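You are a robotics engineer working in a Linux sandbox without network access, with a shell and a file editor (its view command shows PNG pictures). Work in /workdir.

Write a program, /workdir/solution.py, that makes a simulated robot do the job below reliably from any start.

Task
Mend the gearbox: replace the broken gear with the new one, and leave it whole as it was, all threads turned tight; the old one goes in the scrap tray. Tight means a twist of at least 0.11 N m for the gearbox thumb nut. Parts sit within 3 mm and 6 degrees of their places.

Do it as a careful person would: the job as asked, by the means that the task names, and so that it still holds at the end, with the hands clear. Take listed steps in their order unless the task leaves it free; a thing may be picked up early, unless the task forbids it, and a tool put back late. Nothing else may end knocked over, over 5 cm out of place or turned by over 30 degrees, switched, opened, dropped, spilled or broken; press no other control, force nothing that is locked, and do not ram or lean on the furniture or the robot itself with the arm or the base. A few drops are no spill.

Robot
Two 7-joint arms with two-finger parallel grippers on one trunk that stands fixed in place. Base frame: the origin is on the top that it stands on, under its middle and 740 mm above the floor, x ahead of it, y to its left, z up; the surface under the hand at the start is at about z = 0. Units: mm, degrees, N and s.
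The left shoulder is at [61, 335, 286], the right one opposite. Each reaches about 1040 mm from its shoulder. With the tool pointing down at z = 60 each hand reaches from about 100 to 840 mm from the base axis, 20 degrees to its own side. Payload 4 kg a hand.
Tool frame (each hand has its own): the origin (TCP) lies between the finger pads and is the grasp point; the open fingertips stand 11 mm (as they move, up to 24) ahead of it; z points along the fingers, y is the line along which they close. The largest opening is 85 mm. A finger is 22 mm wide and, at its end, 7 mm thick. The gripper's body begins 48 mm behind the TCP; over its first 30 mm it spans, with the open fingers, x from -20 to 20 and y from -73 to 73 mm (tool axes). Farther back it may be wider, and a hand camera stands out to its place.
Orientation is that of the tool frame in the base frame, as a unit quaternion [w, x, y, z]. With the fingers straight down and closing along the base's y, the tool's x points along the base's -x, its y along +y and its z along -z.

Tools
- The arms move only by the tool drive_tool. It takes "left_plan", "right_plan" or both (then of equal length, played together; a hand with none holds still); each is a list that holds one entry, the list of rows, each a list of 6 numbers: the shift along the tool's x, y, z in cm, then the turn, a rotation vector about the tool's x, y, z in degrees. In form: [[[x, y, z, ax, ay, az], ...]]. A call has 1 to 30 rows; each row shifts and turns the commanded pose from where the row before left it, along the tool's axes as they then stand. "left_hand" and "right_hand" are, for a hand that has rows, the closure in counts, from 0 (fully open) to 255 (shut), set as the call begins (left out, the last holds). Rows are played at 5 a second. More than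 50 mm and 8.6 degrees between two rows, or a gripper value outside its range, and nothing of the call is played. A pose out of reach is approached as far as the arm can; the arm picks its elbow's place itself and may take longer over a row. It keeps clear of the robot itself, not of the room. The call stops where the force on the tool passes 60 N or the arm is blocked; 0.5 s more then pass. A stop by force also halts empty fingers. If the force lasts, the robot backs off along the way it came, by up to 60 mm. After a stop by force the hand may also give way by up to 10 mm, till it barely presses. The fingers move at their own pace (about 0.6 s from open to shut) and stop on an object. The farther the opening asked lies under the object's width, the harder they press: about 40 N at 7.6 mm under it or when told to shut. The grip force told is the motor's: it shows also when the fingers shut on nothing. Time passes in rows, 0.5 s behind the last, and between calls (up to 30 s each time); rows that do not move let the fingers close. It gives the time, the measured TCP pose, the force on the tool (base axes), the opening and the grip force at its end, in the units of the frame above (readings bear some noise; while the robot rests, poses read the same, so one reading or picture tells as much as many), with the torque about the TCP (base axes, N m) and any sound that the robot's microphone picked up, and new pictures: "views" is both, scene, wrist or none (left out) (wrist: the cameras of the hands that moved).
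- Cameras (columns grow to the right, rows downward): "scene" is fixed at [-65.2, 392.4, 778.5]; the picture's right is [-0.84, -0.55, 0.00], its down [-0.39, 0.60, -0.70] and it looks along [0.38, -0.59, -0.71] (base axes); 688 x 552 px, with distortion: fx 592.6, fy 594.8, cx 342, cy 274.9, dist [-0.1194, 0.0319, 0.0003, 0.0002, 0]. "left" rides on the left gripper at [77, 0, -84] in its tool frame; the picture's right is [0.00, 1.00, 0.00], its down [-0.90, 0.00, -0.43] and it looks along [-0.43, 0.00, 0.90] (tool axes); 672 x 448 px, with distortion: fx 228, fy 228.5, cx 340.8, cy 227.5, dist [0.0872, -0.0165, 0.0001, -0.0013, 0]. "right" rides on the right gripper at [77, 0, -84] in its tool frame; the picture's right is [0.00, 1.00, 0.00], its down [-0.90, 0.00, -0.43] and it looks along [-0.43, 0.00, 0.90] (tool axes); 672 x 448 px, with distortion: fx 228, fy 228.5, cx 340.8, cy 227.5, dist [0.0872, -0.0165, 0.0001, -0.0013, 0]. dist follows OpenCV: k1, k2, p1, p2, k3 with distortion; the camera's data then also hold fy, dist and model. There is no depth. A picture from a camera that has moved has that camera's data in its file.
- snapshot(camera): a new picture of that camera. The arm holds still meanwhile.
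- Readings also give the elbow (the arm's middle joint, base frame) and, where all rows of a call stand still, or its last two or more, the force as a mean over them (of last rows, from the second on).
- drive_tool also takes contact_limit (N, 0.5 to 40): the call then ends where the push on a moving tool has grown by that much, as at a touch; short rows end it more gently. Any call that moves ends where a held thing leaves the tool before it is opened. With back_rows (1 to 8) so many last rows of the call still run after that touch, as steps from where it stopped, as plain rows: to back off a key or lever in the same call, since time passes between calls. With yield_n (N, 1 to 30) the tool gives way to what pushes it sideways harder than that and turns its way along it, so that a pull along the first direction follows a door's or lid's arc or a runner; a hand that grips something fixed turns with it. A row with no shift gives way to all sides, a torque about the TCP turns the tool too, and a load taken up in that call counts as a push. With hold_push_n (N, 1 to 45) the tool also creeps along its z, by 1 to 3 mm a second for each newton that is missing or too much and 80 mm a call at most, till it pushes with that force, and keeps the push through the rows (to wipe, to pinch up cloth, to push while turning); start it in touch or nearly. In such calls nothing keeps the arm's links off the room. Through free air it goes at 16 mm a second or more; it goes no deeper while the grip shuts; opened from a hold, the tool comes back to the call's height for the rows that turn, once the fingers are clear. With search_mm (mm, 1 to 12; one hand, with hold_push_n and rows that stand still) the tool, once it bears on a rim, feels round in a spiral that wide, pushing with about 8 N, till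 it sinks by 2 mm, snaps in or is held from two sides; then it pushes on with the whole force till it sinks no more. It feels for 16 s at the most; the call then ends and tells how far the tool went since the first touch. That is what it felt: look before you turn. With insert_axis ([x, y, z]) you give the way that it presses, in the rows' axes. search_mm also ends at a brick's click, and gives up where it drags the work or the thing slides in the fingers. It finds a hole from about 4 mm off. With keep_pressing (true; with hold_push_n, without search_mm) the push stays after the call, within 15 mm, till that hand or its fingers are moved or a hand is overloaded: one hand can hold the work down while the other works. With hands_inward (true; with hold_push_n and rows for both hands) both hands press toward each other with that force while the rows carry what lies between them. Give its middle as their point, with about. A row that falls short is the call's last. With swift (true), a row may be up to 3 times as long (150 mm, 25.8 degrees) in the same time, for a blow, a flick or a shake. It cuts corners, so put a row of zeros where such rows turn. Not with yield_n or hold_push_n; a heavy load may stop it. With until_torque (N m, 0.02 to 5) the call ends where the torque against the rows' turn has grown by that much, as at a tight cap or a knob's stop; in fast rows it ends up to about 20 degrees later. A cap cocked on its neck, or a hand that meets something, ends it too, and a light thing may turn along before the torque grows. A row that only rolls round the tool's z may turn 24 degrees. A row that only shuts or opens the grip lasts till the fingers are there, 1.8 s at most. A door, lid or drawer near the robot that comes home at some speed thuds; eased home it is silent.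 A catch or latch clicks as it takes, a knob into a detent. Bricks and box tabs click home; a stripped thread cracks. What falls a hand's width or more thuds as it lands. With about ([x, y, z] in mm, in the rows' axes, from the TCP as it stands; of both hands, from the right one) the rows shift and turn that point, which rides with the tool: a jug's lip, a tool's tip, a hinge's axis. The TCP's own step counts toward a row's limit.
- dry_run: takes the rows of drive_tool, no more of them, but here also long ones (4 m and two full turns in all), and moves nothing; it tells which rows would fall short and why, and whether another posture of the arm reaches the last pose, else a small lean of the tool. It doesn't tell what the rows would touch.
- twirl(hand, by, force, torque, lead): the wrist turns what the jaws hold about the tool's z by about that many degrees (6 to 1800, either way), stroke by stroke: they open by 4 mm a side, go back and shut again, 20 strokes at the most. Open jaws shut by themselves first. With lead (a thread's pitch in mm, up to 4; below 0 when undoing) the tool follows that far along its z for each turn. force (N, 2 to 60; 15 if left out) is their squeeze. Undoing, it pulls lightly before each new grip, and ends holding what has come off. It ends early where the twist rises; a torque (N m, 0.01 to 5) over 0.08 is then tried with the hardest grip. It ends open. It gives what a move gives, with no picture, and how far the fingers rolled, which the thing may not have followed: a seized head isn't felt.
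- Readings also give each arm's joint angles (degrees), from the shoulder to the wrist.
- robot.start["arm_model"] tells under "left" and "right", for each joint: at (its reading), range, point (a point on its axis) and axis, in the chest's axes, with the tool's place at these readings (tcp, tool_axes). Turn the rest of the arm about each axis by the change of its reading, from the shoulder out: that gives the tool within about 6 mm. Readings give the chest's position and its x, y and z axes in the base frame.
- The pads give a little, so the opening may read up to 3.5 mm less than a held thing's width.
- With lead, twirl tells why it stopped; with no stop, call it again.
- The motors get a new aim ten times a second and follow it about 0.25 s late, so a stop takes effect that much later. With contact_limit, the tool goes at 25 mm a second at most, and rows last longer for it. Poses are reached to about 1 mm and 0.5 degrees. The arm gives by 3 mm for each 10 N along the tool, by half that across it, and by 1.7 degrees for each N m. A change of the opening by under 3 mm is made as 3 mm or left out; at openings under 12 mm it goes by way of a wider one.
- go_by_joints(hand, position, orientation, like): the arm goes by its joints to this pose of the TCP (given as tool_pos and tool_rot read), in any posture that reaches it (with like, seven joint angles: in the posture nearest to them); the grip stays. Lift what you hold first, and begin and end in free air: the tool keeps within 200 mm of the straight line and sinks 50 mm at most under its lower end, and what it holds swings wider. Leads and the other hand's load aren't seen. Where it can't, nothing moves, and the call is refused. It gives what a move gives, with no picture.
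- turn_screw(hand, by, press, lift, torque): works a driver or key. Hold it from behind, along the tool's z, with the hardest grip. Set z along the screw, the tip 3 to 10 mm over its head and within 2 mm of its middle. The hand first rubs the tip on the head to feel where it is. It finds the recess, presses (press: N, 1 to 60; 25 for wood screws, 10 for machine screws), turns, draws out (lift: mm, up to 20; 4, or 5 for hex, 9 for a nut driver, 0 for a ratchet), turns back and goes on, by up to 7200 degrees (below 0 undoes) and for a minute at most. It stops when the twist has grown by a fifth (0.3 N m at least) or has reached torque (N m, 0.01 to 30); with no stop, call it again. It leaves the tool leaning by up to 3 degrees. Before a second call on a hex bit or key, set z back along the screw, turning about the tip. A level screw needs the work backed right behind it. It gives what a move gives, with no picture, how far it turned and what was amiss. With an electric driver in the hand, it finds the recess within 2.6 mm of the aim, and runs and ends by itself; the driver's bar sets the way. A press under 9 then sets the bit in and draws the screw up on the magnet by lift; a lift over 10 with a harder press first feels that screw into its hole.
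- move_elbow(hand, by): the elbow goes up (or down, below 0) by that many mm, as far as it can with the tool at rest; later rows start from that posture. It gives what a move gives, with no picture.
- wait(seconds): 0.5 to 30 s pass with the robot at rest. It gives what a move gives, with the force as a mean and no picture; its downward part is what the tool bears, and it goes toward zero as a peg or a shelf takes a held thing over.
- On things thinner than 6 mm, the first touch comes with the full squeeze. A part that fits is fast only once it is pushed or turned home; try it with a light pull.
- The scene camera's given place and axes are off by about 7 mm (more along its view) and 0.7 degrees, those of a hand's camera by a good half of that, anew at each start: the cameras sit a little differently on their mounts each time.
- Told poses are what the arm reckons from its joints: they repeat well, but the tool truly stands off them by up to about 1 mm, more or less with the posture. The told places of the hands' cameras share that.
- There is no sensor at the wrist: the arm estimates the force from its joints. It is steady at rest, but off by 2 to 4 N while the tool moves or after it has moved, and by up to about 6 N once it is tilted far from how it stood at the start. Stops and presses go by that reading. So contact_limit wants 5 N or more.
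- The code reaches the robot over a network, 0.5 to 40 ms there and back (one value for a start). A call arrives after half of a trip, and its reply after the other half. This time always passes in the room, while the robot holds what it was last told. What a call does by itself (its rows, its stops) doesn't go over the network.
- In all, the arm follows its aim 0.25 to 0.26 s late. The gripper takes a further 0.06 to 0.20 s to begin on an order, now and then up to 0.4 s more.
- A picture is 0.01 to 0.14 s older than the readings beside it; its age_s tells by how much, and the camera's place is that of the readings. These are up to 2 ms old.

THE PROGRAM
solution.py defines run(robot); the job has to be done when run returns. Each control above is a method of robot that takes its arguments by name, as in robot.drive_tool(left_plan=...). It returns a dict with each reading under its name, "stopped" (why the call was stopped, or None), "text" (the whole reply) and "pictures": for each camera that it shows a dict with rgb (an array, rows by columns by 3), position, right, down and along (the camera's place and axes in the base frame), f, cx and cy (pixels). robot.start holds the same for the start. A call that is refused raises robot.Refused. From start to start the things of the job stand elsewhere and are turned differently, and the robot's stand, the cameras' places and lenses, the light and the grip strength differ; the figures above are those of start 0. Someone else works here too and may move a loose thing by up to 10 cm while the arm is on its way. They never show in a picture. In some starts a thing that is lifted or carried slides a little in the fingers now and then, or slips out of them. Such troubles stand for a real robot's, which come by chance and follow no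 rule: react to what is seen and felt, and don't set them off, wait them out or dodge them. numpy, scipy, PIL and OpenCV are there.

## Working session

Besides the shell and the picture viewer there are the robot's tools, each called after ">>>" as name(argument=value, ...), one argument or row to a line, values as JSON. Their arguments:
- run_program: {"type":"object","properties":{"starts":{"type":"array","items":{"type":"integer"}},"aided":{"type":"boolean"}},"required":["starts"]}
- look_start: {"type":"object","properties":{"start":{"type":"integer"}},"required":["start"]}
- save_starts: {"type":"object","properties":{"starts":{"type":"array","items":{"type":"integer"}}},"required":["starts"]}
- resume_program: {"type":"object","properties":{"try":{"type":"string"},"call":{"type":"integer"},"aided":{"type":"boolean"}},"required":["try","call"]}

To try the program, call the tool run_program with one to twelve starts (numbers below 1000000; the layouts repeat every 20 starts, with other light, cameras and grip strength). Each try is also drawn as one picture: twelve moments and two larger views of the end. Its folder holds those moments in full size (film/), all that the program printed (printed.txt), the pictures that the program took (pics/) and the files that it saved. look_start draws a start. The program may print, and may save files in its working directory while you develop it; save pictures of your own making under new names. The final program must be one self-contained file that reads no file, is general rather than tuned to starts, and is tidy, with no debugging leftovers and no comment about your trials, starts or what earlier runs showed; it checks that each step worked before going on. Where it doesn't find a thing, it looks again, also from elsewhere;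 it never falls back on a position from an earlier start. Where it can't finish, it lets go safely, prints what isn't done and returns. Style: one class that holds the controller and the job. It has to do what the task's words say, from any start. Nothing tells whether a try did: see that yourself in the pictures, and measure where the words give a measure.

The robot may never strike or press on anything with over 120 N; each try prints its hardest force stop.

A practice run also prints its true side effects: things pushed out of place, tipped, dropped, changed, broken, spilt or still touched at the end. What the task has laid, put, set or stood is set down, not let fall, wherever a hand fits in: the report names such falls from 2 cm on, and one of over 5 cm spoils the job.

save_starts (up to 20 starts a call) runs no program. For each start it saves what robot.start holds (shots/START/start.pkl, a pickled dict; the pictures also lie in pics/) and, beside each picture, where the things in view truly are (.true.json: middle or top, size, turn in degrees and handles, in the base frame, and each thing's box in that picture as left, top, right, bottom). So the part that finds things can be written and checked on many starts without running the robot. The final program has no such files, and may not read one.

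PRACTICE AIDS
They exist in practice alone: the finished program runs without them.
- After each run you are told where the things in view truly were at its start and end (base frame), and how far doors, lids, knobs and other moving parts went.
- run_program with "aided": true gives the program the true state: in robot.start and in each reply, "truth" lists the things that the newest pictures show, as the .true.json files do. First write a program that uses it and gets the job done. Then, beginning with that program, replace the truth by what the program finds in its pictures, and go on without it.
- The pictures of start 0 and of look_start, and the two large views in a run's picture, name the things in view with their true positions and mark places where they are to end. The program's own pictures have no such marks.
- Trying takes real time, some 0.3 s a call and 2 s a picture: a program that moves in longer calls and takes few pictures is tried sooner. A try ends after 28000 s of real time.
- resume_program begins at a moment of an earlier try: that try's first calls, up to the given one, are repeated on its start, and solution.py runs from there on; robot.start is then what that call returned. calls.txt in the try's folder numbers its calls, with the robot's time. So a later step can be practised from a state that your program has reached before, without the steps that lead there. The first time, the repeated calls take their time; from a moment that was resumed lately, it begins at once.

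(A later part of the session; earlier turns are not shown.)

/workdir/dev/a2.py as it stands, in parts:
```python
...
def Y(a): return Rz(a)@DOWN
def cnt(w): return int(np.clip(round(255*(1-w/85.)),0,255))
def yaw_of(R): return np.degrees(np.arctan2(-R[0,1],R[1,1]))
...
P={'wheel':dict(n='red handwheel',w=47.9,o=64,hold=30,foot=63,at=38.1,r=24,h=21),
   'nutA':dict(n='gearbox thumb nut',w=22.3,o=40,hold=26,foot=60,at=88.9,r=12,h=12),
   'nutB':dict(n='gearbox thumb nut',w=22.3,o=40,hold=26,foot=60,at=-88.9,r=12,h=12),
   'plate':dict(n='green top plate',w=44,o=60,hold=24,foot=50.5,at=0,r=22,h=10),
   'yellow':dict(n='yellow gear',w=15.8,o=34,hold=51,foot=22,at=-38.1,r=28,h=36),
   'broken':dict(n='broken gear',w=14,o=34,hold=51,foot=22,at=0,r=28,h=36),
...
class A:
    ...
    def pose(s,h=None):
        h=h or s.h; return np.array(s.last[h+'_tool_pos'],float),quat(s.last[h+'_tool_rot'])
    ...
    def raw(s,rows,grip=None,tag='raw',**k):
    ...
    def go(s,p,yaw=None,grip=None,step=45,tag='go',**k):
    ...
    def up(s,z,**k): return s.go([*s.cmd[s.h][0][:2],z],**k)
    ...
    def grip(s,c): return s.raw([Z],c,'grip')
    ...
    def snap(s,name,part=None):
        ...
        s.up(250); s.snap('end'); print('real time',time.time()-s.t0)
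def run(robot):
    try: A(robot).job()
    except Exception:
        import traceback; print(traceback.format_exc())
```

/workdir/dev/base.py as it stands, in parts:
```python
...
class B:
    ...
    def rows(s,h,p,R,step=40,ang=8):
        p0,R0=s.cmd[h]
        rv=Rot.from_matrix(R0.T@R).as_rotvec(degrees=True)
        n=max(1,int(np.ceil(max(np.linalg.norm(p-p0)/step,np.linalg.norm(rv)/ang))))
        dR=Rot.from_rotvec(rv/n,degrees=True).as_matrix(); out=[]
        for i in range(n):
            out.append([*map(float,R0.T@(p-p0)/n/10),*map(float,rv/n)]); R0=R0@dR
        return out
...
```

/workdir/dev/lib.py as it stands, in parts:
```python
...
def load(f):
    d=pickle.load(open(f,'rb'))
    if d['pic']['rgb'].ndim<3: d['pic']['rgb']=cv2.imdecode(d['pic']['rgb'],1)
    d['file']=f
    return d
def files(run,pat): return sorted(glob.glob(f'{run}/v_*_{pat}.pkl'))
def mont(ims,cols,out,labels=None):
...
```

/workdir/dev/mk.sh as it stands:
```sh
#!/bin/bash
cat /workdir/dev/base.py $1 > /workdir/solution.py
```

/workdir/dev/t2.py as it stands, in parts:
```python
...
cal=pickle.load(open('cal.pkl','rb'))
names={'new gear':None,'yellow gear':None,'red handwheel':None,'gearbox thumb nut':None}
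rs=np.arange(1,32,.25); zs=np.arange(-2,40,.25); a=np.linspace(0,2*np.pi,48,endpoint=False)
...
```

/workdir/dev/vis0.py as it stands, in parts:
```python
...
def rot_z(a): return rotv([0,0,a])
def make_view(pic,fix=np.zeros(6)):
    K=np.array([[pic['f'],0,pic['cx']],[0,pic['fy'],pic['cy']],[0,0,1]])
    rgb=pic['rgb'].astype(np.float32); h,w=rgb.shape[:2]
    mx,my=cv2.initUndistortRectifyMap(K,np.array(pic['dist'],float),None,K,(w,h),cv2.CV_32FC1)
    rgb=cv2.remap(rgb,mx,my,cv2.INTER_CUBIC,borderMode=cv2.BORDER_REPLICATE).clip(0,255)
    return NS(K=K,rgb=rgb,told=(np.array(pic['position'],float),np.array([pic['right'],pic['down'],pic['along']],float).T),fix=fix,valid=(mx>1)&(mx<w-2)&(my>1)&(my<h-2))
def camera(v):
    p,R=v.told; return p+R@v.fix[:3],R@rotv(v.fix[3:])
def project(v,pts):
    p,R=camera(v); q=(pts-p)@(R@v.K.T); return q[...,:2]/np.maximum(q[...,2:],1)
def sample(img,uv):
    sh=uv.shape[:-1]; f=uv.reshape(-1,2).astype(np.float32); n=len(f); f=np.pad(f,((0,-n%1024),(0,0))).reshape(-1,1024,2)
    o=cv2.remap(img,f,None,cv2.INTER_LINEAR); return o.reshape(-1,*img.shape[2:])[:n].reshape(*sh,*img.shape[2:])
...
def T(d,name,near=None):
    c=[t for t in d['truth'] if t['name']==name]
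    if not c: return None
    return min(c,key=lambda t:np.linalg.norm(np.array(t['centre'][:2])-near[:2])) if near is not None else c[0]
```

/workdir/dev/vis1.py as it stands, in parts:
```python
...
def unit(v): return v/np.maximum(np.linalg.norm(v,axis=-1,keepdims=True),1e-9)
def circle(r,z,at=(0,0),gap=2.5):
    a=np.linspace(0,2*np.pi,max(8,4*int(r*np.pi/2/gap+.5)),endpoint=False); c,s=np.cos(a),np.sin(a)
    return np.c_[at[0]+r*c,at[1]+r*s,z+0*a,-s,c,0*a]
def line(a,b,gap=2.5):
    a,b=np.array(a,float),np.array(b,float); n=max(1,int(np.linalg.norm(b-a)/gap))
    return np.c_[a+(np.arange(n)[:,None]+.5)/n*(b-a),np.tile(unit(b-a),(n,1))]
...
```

View /workdir/dev/a.png

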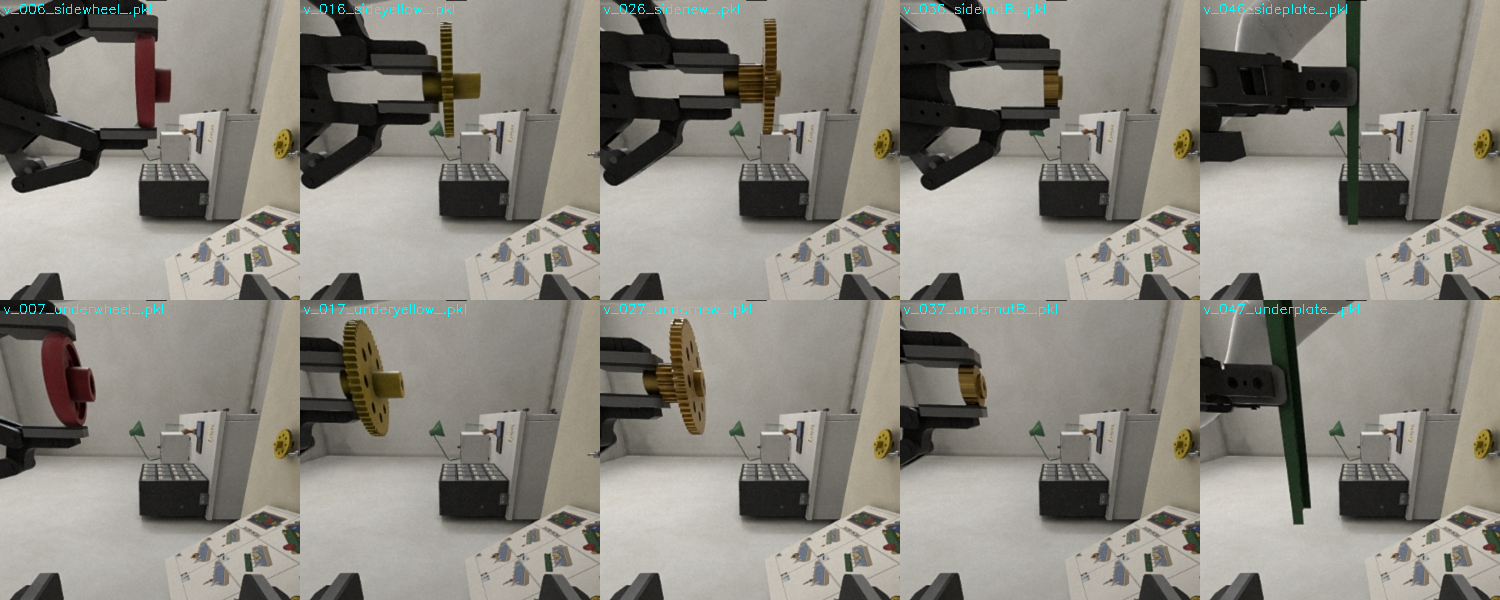

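```bash
cd /workdir/dev; cat > t3.py <<'EOF'
from vis1 import *
cal=pickle.load(open('cal.pkl','rb')); fix=cal['/workdir/runs/015_start4','left'][0]
r='/workdir/runs/018_start4'; ims=[]
for n,name in(('wheel','red handwheel'),('yellow','yellow gear'),('new','new gear'),('nutB','gearbox thumb nut')):
    d=load(glob.glob(r+'/v_*side'+n+'*')[0]); v=make_view(d['pic'],fix); t=[t for t in d['truth'] if t['name']==name and t['centre'][2]>200]
    print(t); c=np.array(t[0]['centre'],float) if t else np.array([310,100,300.]); h={'wheel':21,'nutB':12}.get(n,36)
    e=unit((camera(v)[0]-c)*[1,1,0]); s=np.array([-e[1],e[0],0])
    A,Zz=np.meshgrid(np.arange(-35,35,.1),np.arange(45,-5,-.1)); im=sample(v.rgb,project(v,c+A[...,None]*s+(Zz[...,None]-h/2)*[0,0,1]))*1.4
    im=im.clip(0,255).astype(np.uint8).copy()
    for z in range(0,45,5): cv2.line(im,(0,450-z*10),(700,450-z*10),(0,200,255),1); cv2.putText(im,str(z),(0,448-z*10),0,.4,(0,0,255),1)
    for x in range(-30,31,10): cv2.line(im,(350+x*10,0),(350+x*10,500),(0,200,255),1)
    ims.append(im)
for f in('v_060_hover_yellow','v_081_hover_nutA'):
    ims.append(cv2.resize(load(r+'/'+f+'.pkl')['pic']['rgb'][160:285,250:425],None,fx=4,fy=4,interpolation=cv2.INTER_CUBIC))
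mont(ims,2,'a.png')
EOF
python t3.py
```

```text
[{'name': 'red handwheel', 'centre': [310.0, 102.0, 299.0], 'size': [48.0, 48.0, 21.0], 'yaw': 90.0, 'tilt': 0, 'foot_top_z': [288.0, 310.0]}]
[{'name': 'yellow gear', 'centre': [311.0, 101.0, 301.0], 'size': [56.0, 56.0, 36.0], 'yaw': 90.0, 'tilt': 2, 'foot_top_z': [282.0, 320.0]}]
[{'name': 'new gear', 'centre': [309.0, 99.0, 300.0], 'size': [56.0, 56.0, 36.0], 'yaw': -1.0, 'tilt': 1, 'foot_top_z': [282.0, 319.0]}]
[{'name': 'gearbox thumb nut', 'centre': [311.0, 100.0, 300.0], 'size': [23.0, 23.0, 12.0], 'yaw': 42.0, 'tilt': 0, 'foot_top_z': [294.0, 306.0]}]
```

View /workdir/dev/a.png

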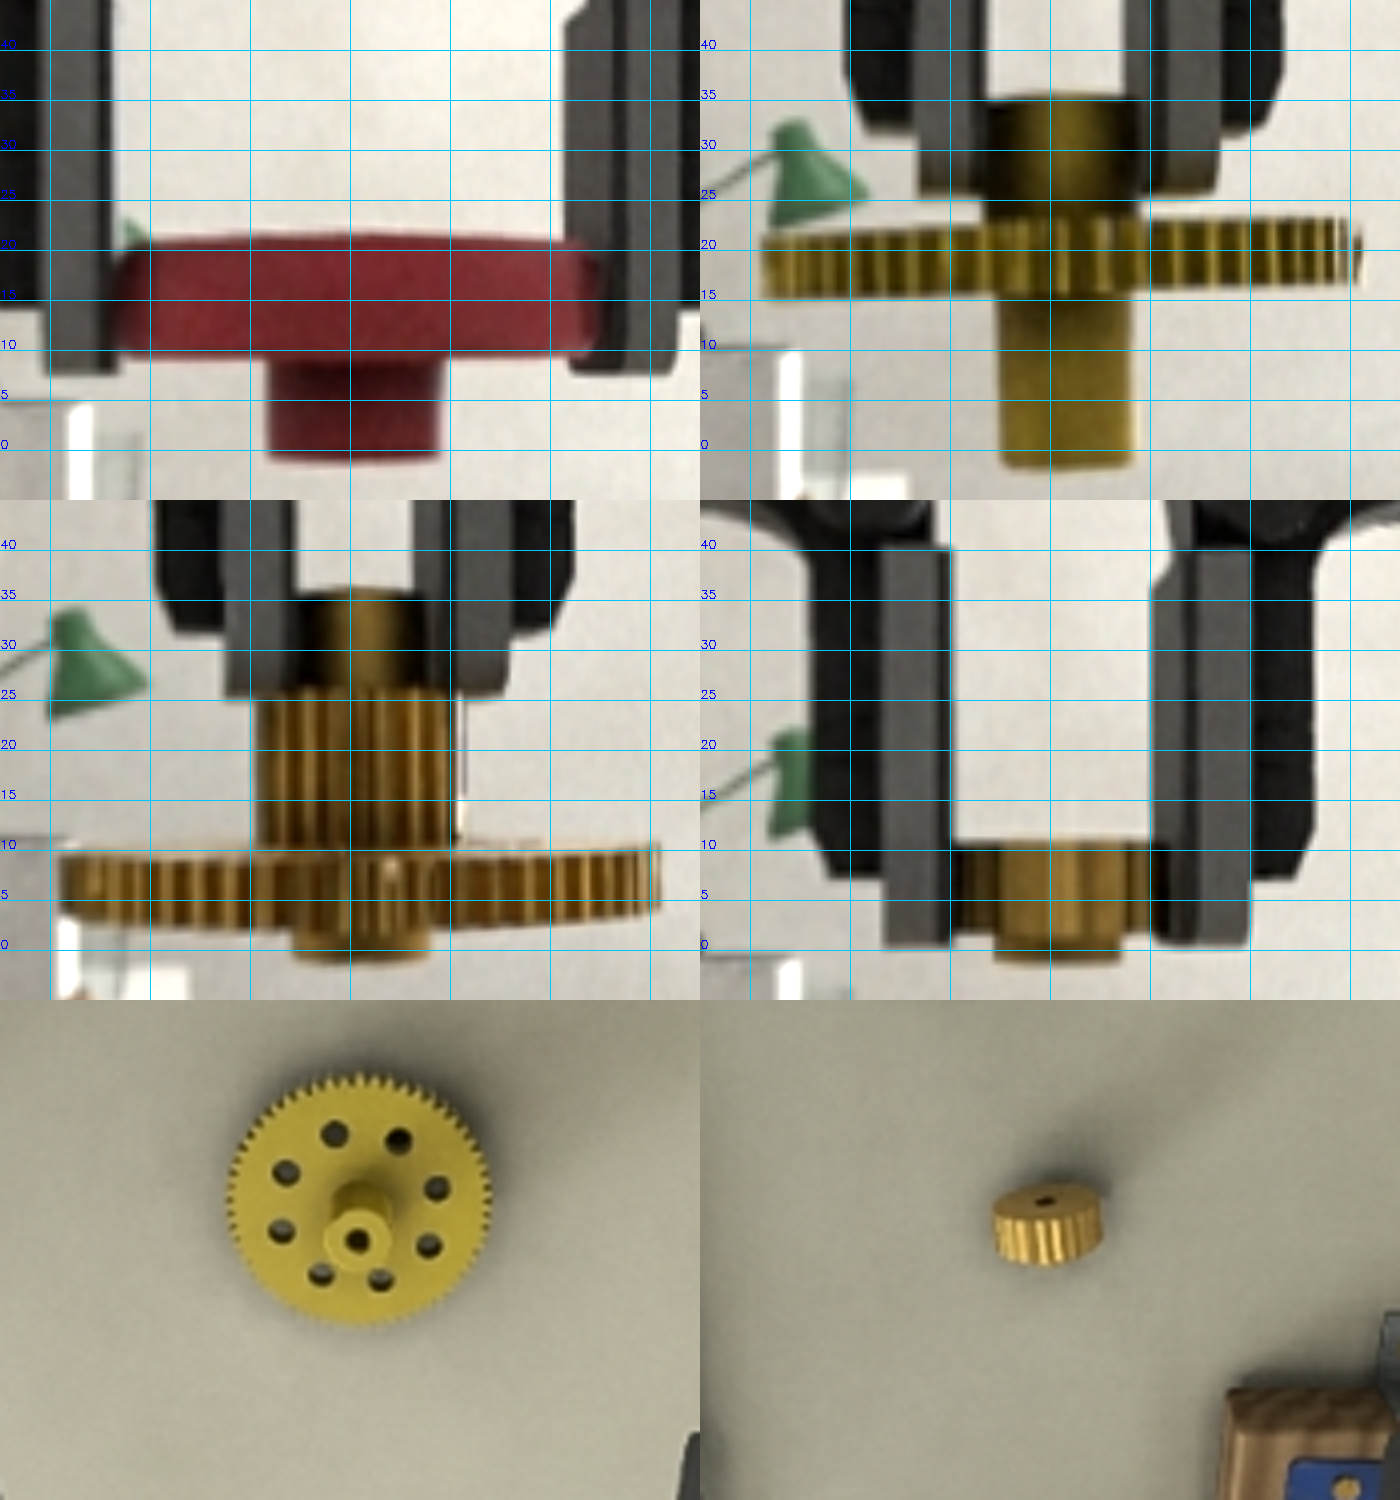

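```bash
cd /workdir; python - <<'EOF'
s=open('dev/a2.py').read()
s=s[:s.index('def run(robot):')]+'''
def move(s,p,R,grip=None,step=20,**k):
    p0,R0=s.cmd[s.h]; p=np.array(p,float); rv=Rot.from_matrix(R@R0.T).as_rotvec()
    n=max(1,int(np.ceil(max(np.linalg.norm(p-p0)/step,np.degrees(np.linalg.norm(rv))/7)))); rows=[]; q,Q=p0,R0
    for i in range(1,n+1):
        Ri=Rot.from_rotvec(rv*i/n).as_matrix()@R0
        sh=np.round(Q.T@(p0+(p-p0)*i/n-q)/10,2); tu=np.round(Rot.from_matrix(Q.T@Ri).as_rotvec(degrees=True),1)
        rows.append([*sh,*tu]); q=q+Q@sh*10; Q=Q@Rot.from_rotvec(tu,degrees=True).as_matrix()
    r=s.raw(rows,grip,**k)
    if r['stopped']: s.cmd[s.h]=s.pose()
    return r
def run(robot):
    s=A(robot); s.h='right'; s.G=np.array([388.,-50]); A.note=lambda s,res,tag:(setattr(s,'last',res),res)[1]
    s.cmd['right']=(s.pose()[0],Y(yaw_of(s.pose()[1]))); s.up(125)
    s.pos=dict(wheel=np.array([276.,-4]),nutA=np.array([388.,144]),nutB=np.array([288.,-200]),yellow=np.array([384.,-260]),new=np.array([280.,198]),plate=np.array([184.,116]))
    for part,tilts in[('yellow',[15,30,45]),('wheel',[20,35,50]),('new',[15,35,50]),('nutA',[25,45])]:
        d=P[part]; home=s.pos[part].copy()
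        for tilt in tilts:
            p=s.pos[part]; s.up(125); s.go([*p,125],-90,grip=cnt(d['o'])); s.up(d['hold']); s.grip(255); s.up(d['hold']+50)
            R=Y(-90)@Rot.from_euler('y',-tilt,degrees=True).as_matrix()
            c=np.array([*home,45.])-R[:,2]*(d['hold']-d['h']/2); move(s,c,R); move(s,c-[0,0,45],R,step=3,contact_limit=6); s.pos[part]=home; s.snap('down',part)
            s.grip(cnt(d['o'])); move(s,s.cmd['right'][0]-R[:,2]*40,R); move(s,[*s.cmd['right'][0][:2],125],Y(-90)); s.go([*home,125],-90,grip=0); t=s.snap('hover',part)
            if not t: break
            s.pos[part]=np.array(t['centre'][:2])
            if t['tilt']>3 or t['foot_top_z'][0]>2:
                s.go([*s.pos[part],125],0); s.snap('hover',part); s.go([*s.pos[part],125],-90);break
'''
open('solution.py','w').write(s)
EOF
```

```text
(no output)
```

>>> resume_program(
  try="015_start4",
  call=157,
  aided=true,
)

```text
start 4: the program crashed; ended at 439 s after 113 calls; force stops 1, the hardest at 78 N; side effects: none; picture: runs/019_start4/film.png
truly, at the start (base frame, mm): steel pinion middle [388.0, -12.0, 49.0], turned -90.0 degrees; new gear middle [280.0, 198.0, 18.0], turned 179.0 degrees; yellow gear middle [388.0, -88.0, 40.0], turned -90.0 degrees; green top plate middle [388.0, -50.0, 55.0], turned -90.0 degrees; gearbox thumb nut middle [388.0, 39.0, 66.0], turned -90.0 degrees; gearbox thumb nut middle [388.0, -139.0, 66.0], turned -90.0 degrees; red handwheel middle [388.0, -12.0, 74.0], turned -90.0 degrees; broken gear middle [388.0, -50.0, 40.0], turned -90.0 degrees; scrap tray top [187.0, -115.0, 4.0], turned -98.0 degrees; brass pole middle [478.0, 249.0, 47.0], turned -90.0 degrees; brass pole middle [478.0, 287.0, 47.0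], turned -90.0 degrees; white horse middle [408.0, 294.0, 22.0], turned -97.0 degrees; white horse middle [353.0, 289.0, 22.0], turned -87.0 degrees; brass pole middle [478.0, 325.0, 47.0], turned -90.0 degrees; leaflet middle [583.0, -64.0, 133.0], turned -78.0 degrees; brass pole middle [478.0, 363.0, 47.0], turned -90.0 degrees
truly, at the end (base frame, mm): steel pinion middle [388.0, -12.0, 49.0], turned -90.0 degrees; new gear middle [282.0, 208.0, 18.0], turned 176.0 degrees; yellow gear middle [382.0, -257.0, 18.0], turned -95.0 degrees; green top plate middle [184.0, 116.0, 5.0], turned -90.0 degrees; gearbox thumb nut middle [391.0, 151.0, 6.0], turned -139.0 degrees; gearbox thumb nut middle [288.0, -201.0, 6.0], turned -138.0 degrees; red handwheel middle [275.0, -16.0, 11.0], turned -85.0 degrees; broken gear middle [388.0, -50.0, 40.0], turned -90.0 degrees; scrap tray top [187.0, -115.0, 4.0], turned -98.0 degrees; brass pole middle [478.0, 249.0, 47.0], turned -90.0 degrees; white horse middle [353.0, 289.0, 22.0], turned -87.0 degrees; white horse middle [408.0, 294.0, 22.0], turned -97.0 degrees; brass pole middle [478.0, 287.0, 47.0], turned -90.0 degrees; white horse middle [295.0, 315.0, 22.0], turned -95.0 degrees; brass pole middle [478.0, 325.0, 47.0], turned -90.0 degrees; pole block middle [478.0, 325.0, 7.0], turned -90.0 degrees
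. ]
    TRUTH 2 hover yellow [385.0, -266.0, 18.0] -90.0 tilt 0 in tool [ -6.    1.5 106.1]
    TRUTH 3 down yellow [383.0, -260.0, 19.0] -90.0 tilt 30 in tool [-0.9 -0.3 32.4]
    TRUTH 4 hover yellow [381.0, -257.0, 18.0] -95.0 tilt 39 in tool [  3.2  -2.8 106.3]
    TRUTH 5 hover yellow [382.0, -257.0, 18.0] -95.0 tilt 39 in tool [ -0.4  -0.1 106.9]
    TRUTH 6 down wheel [276.0, -5.0, 13.0] -90.0 tilt 20 in tool [-0.1 -0.3 21.1]
    TRUTH 7 hover wheel [276.0, -9.0, 11.0] -90.0 tilt 0 in tool [ -5.8  -0.2 113.9]
    TRUTH 8 down wheel [276.0, -4.0, 14.0] -90.0 tilt 34 in tool [-0.7 -0.  19.4]
    TRUTH 9 hover wheel [276.0, -11.0, 11.0] -90.0 tilt 0 in tool [ -6.5  -0.3 114.7]
    TRUTH 10 down wheel [275.0, -4.0, 19.0] -89.0 tilt 50 in tool [ 0.2 -0.3 19.4]
    TRUTH 11 hover wheel [275.0, -16.0, 11.0] -85.0 tilt 0 in tool [-12.   -1.8 114.4]
    TRUTH 12 down new [281.0, 198.0, 19.0] 179.0 tilt 13 in tool [-0.2  0.2 33.7]
    TRUTH 13 hover new [281.0, 193.0, 18.0] 178.0 tilt 0 in tool [ -4.7   1.5 107.1]
    TRUTH 14 down new [280.0, 199.0, 25.0] 179.0 tilt 29 in tool [ 0.4  0.3 32.7]
    TRUTH 15 hover new [279.0, 192.0, 18.0] 177.0 tilt 0 in tool [12.6 -0.  73.7]
    TRUTH 16 down new [282.0, 208.0, 18.0] 177.0 tilt 0 in tool [25.4  2.8 36.1]
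    TRUTH 17 hover new [282.0, 208.0, 18.0] 176.0 tilt 0 in tool [26.8  2.8 78.7]
Traceback (most recent call last):
  File "solution.py", line 263, in run
    p=s.pos[part]; s.up(125); s.go([*p,125],-90,grip=cnt(d['o'])); s.up(d['hold']); s.grip(255); s.up(d['hold']+50)
                                                                                                 ~~~~^^^^^^^^^^^^^^
  File "solution.py", line 69, in up
    def up(s,z,**k): return s.go([*s.cmd[s.h][0][:2],z],**k)
                            ~~~~^^^^^^^^^^^^^^^^^^^^^^^^^^^^
  File "solution.py", line 65, in go
    res=s.raw(rows[:30],grip,tag,**k); rows=rows[30:]
  File "solution.py", line 48, in raw
    res=s.note(s.r.drive_tool(**a,**k),tag)
               ~~~~~~~~~~~~~~^^^^^^^^^
Refused: row 1 steps farther than a row can; nothing moved
```

```bash
cd /workdir/dev; cat > t4.py <<'EOF'
from vis1 import *
cal=pickle.load(open('cal.pkl','rb'))
def chroma(rgb):
    c=np.log(cv2.GaussianBlur(rgb,(0,0),.7)+4); return np.dstack([c[...,0]-c[...,1],c[...,1]-c[...,2],c.mean(2)])
S={}
def ringpts(r,z): a=np.linspace(0,6.28,12,endpoint=False); return np.c_[r*np.cos(a),r*np.sin(a),z+0*a]
PT={'new gear':ringpts(24,10),'yellow gear':ringpts(24,23),'red handwheel':ringpts(21,21),'gearbox thumb nut':ringpts(7,12),'green top plate':np.c_[np.arange(-95,96,12.7),np.full(16,18),np.full(16,10)],'scrap tray':ringpts(20,4),'broken gear':ringpts(24,10)}
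for r in RUNS:
    tb={}
    for f in files(r,'survey_'):
        d=load(f); v=make_view(d['pic'],cal[r,d['hand']][0]); G=cal[r,d['hand']][1]
        X=np.array([(x,y,0) for x in range(100,280,6) for y in range(-200,200,6)],float); c=sample(chroma(v.rgb),project(v,X)); tb[d['hand']]=np.median(c,0)
        S.setdefault('table',[]).append((c-tb[d['hand']])[::20])
        for n,p in(('wood',np.c_[np.full(20,-42),np.linspace(-100,100,20),np.full(20,12)]),('blue',np.c_[np.full(20,-32),np.linspace(50,100,20),np.full(20,22)])):
            S.setdefault(n,[]).append(sample(chroma(v.rgb),project(v,p+[*G[:2],0]))-tb[d['hand']])
    print(r[-7:],tb)
    for f in sorted(glob.glob(r+'/v_*')):
        if not re.search('hover|near|parked|survey|tray',f): continue
        d=load(f); v=make_view(d['pic'],cal[r,d['hand']][0]); ch=chroma(v.rgb)-tb[d['hand']].astype(np.float32)
        for t in d['truth']:
            if t['name'] in PT and t['foot_top_z'][0]<5 and t['tilt']<1:
                uv=project(v,PT[t['name']]@rot_z(t['yaw']).T+[*t['centre'][:2],t['foot_top_z'][0]]); ok=(uv[:,0]>10)&(uv[:,0]<660)&(uv[:,1]>10)&(uv[:,1]<250)
                if ok.any(): S.setdefault(t['name'],[]).append(sample(ch,uv[ok]))
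im=np.full((900,1100,3),255,np.uint8); cols=[(128,128,128),(150,90,30),(0,0,255),(255,140,0),(0,200,200),(200,200,0),(255,0,0),(255,0,255),(0,160,0),(0,0,0)]
def px(c): return int(450+c[0]*350),int(550-c[1]*250)
for k,(n,L) in enumerate(S.items()):
    L=np.vstack(L); print(n,len(L),np.percentile(L,[2,50,98],axis=0).T.round(2).tolist())
    for c in L[::max(1,len(L)//1500)]: cv2.circle(im,px(c),1,cols[k],-1)
    cv2.putText(im,n,(10,20+20*k),0,.6,cols[k],2)
for a in np.arange(-1,2,.5): cv2.line(im,px((a,-2)),px((a,3)),(200,200,200)); cv2.line(im,px((-2,a)),px((3,a)),(200,200,200))
mont([im],1,'a.png')
EOF
python t4.py
```

```text
_start1 {'left': array([0.11, 0.19, 4.96], dtype=float32), 'right': array([0.08, 0.19, 4.98], dtype=float32)}
_start1 {'left': array([0.11, 0.19, 4.96], dtype=float32), 'right': array([0.08, 0.19, 4.98], dtype=float32)}
_start2 {'left': array([0.07, 0.19, 4.94], dtype=float32), 'right': array([0.07, 0.21, 4.87], dtype=float32)}
_start3 {'left': array([0.1 , 0.23, 4.74], dtype=float32), 'right': array([0.08, 0.2 , 4.75], dtype=float32)}
_start4 {'left': array([0.05, 0.13, 5.01], dtype=float32), 'right': array([0.02, 0.13, 5.04], dtype=float32)}
_start5 {'left': array([0.06, 0.16, 5.04], dtype=float32), 'right': array([0.04, 0.16, 4.97], dtype=float32)}
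_start6 {'left': array([0.09, 0.15, 4.85], dtype=float32), 'right': array([0.1 , 0.17, 4.9 ], dtype=float32)}
_start7 {'left': array([0.09, 0.17, 4.83], dtype=float32), 'right': array([0.12, 0.2 , 5.06], dtype=float32)}
_start8 {'left': array([0.04, 0.12, 5.14], dtype=float32), 'right': array([0.06, 0.15, 4.88], dtype=float32)}
_start9 {'left': array([0.06, 0.15, 4.95], dtype=float32), 'right': array([0.09, 0.19, 4.85], dtype=float32)}
start11 {'left': array([0.03, 0.14, 5.  ], dtype=float32), 'right': array([0.07, 0.16, 4.84], dtype=float32)}
start12 {'left': array([0.1 , 0.18, 5.  ], dtype=float32), 'right': array([0.08, 0.18, 4.83], dtype=float32)}
start14 {'left': array([0.12, 0.19, 5.13], dtype=float32), 'right': array([0.03, 0.13, 5.05], dtype=float32)}
start15 {'left': array([0.01, 0.09, 5.1 ], dtype=float32), 'right': array([-0.03,  0.07,  5.05], dtype=float32)}
start17 {'left': array([0.09, 0.2 , 4.85], dtype=float32), 'right': array([0.09, 0.21, 4.82], dtype=float32)}
table 3030 [[-0.08, -0.0, 0.18], [-0.12, -0.0, 0.5], [-0.89, 0.0, 0.15]]
wood 600 [[0.17, 0.2, 0.24], [0.16, 0.23, 0.3], [-0.88, -0.56, -0.36]]
blue 600 [[-0.58, -0.44, -0.32], [-0.75, -0.68, -0.61], [-1.13, -0.92, -0.75]]
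new gear 877 [[0.12, 0.19, 0.26], [0.48, 0.59, 0.72], [-1.02, -0.61, 0.27]]
scrap tray 973 [[-0.08, 0.06, 0.2], [-0.13, 0.02, 0.25], [-2.84, -1.11, 0.11]]
red handwheel 891 [[0.47, 0.86, 1.09], [-0.24, -0.18, -0.07], [-1.33, -0.75, -0.4]]
gearbox thumb nut 1469 [[0.12, 0.19, 0.21], [0.49, 0.58, 0.64], [-0.78, -0.36, 0.33]]
green top plate 687 [[-0.5, -0.43, -0.32], [0.13, 0.24, 0.28], [-0.97, -0.8, -0.46]]
yellow gear 481 [[0.09, 0.11, 0.13], [0.67, 0.91, 1.13], [-0.7, -0.36, -0.09]]
broken gear 400 [[0.08, 0.13, 0.18], [0.05, 0.14, 0.25], [-2.0, -1.28, -1.03]]
```

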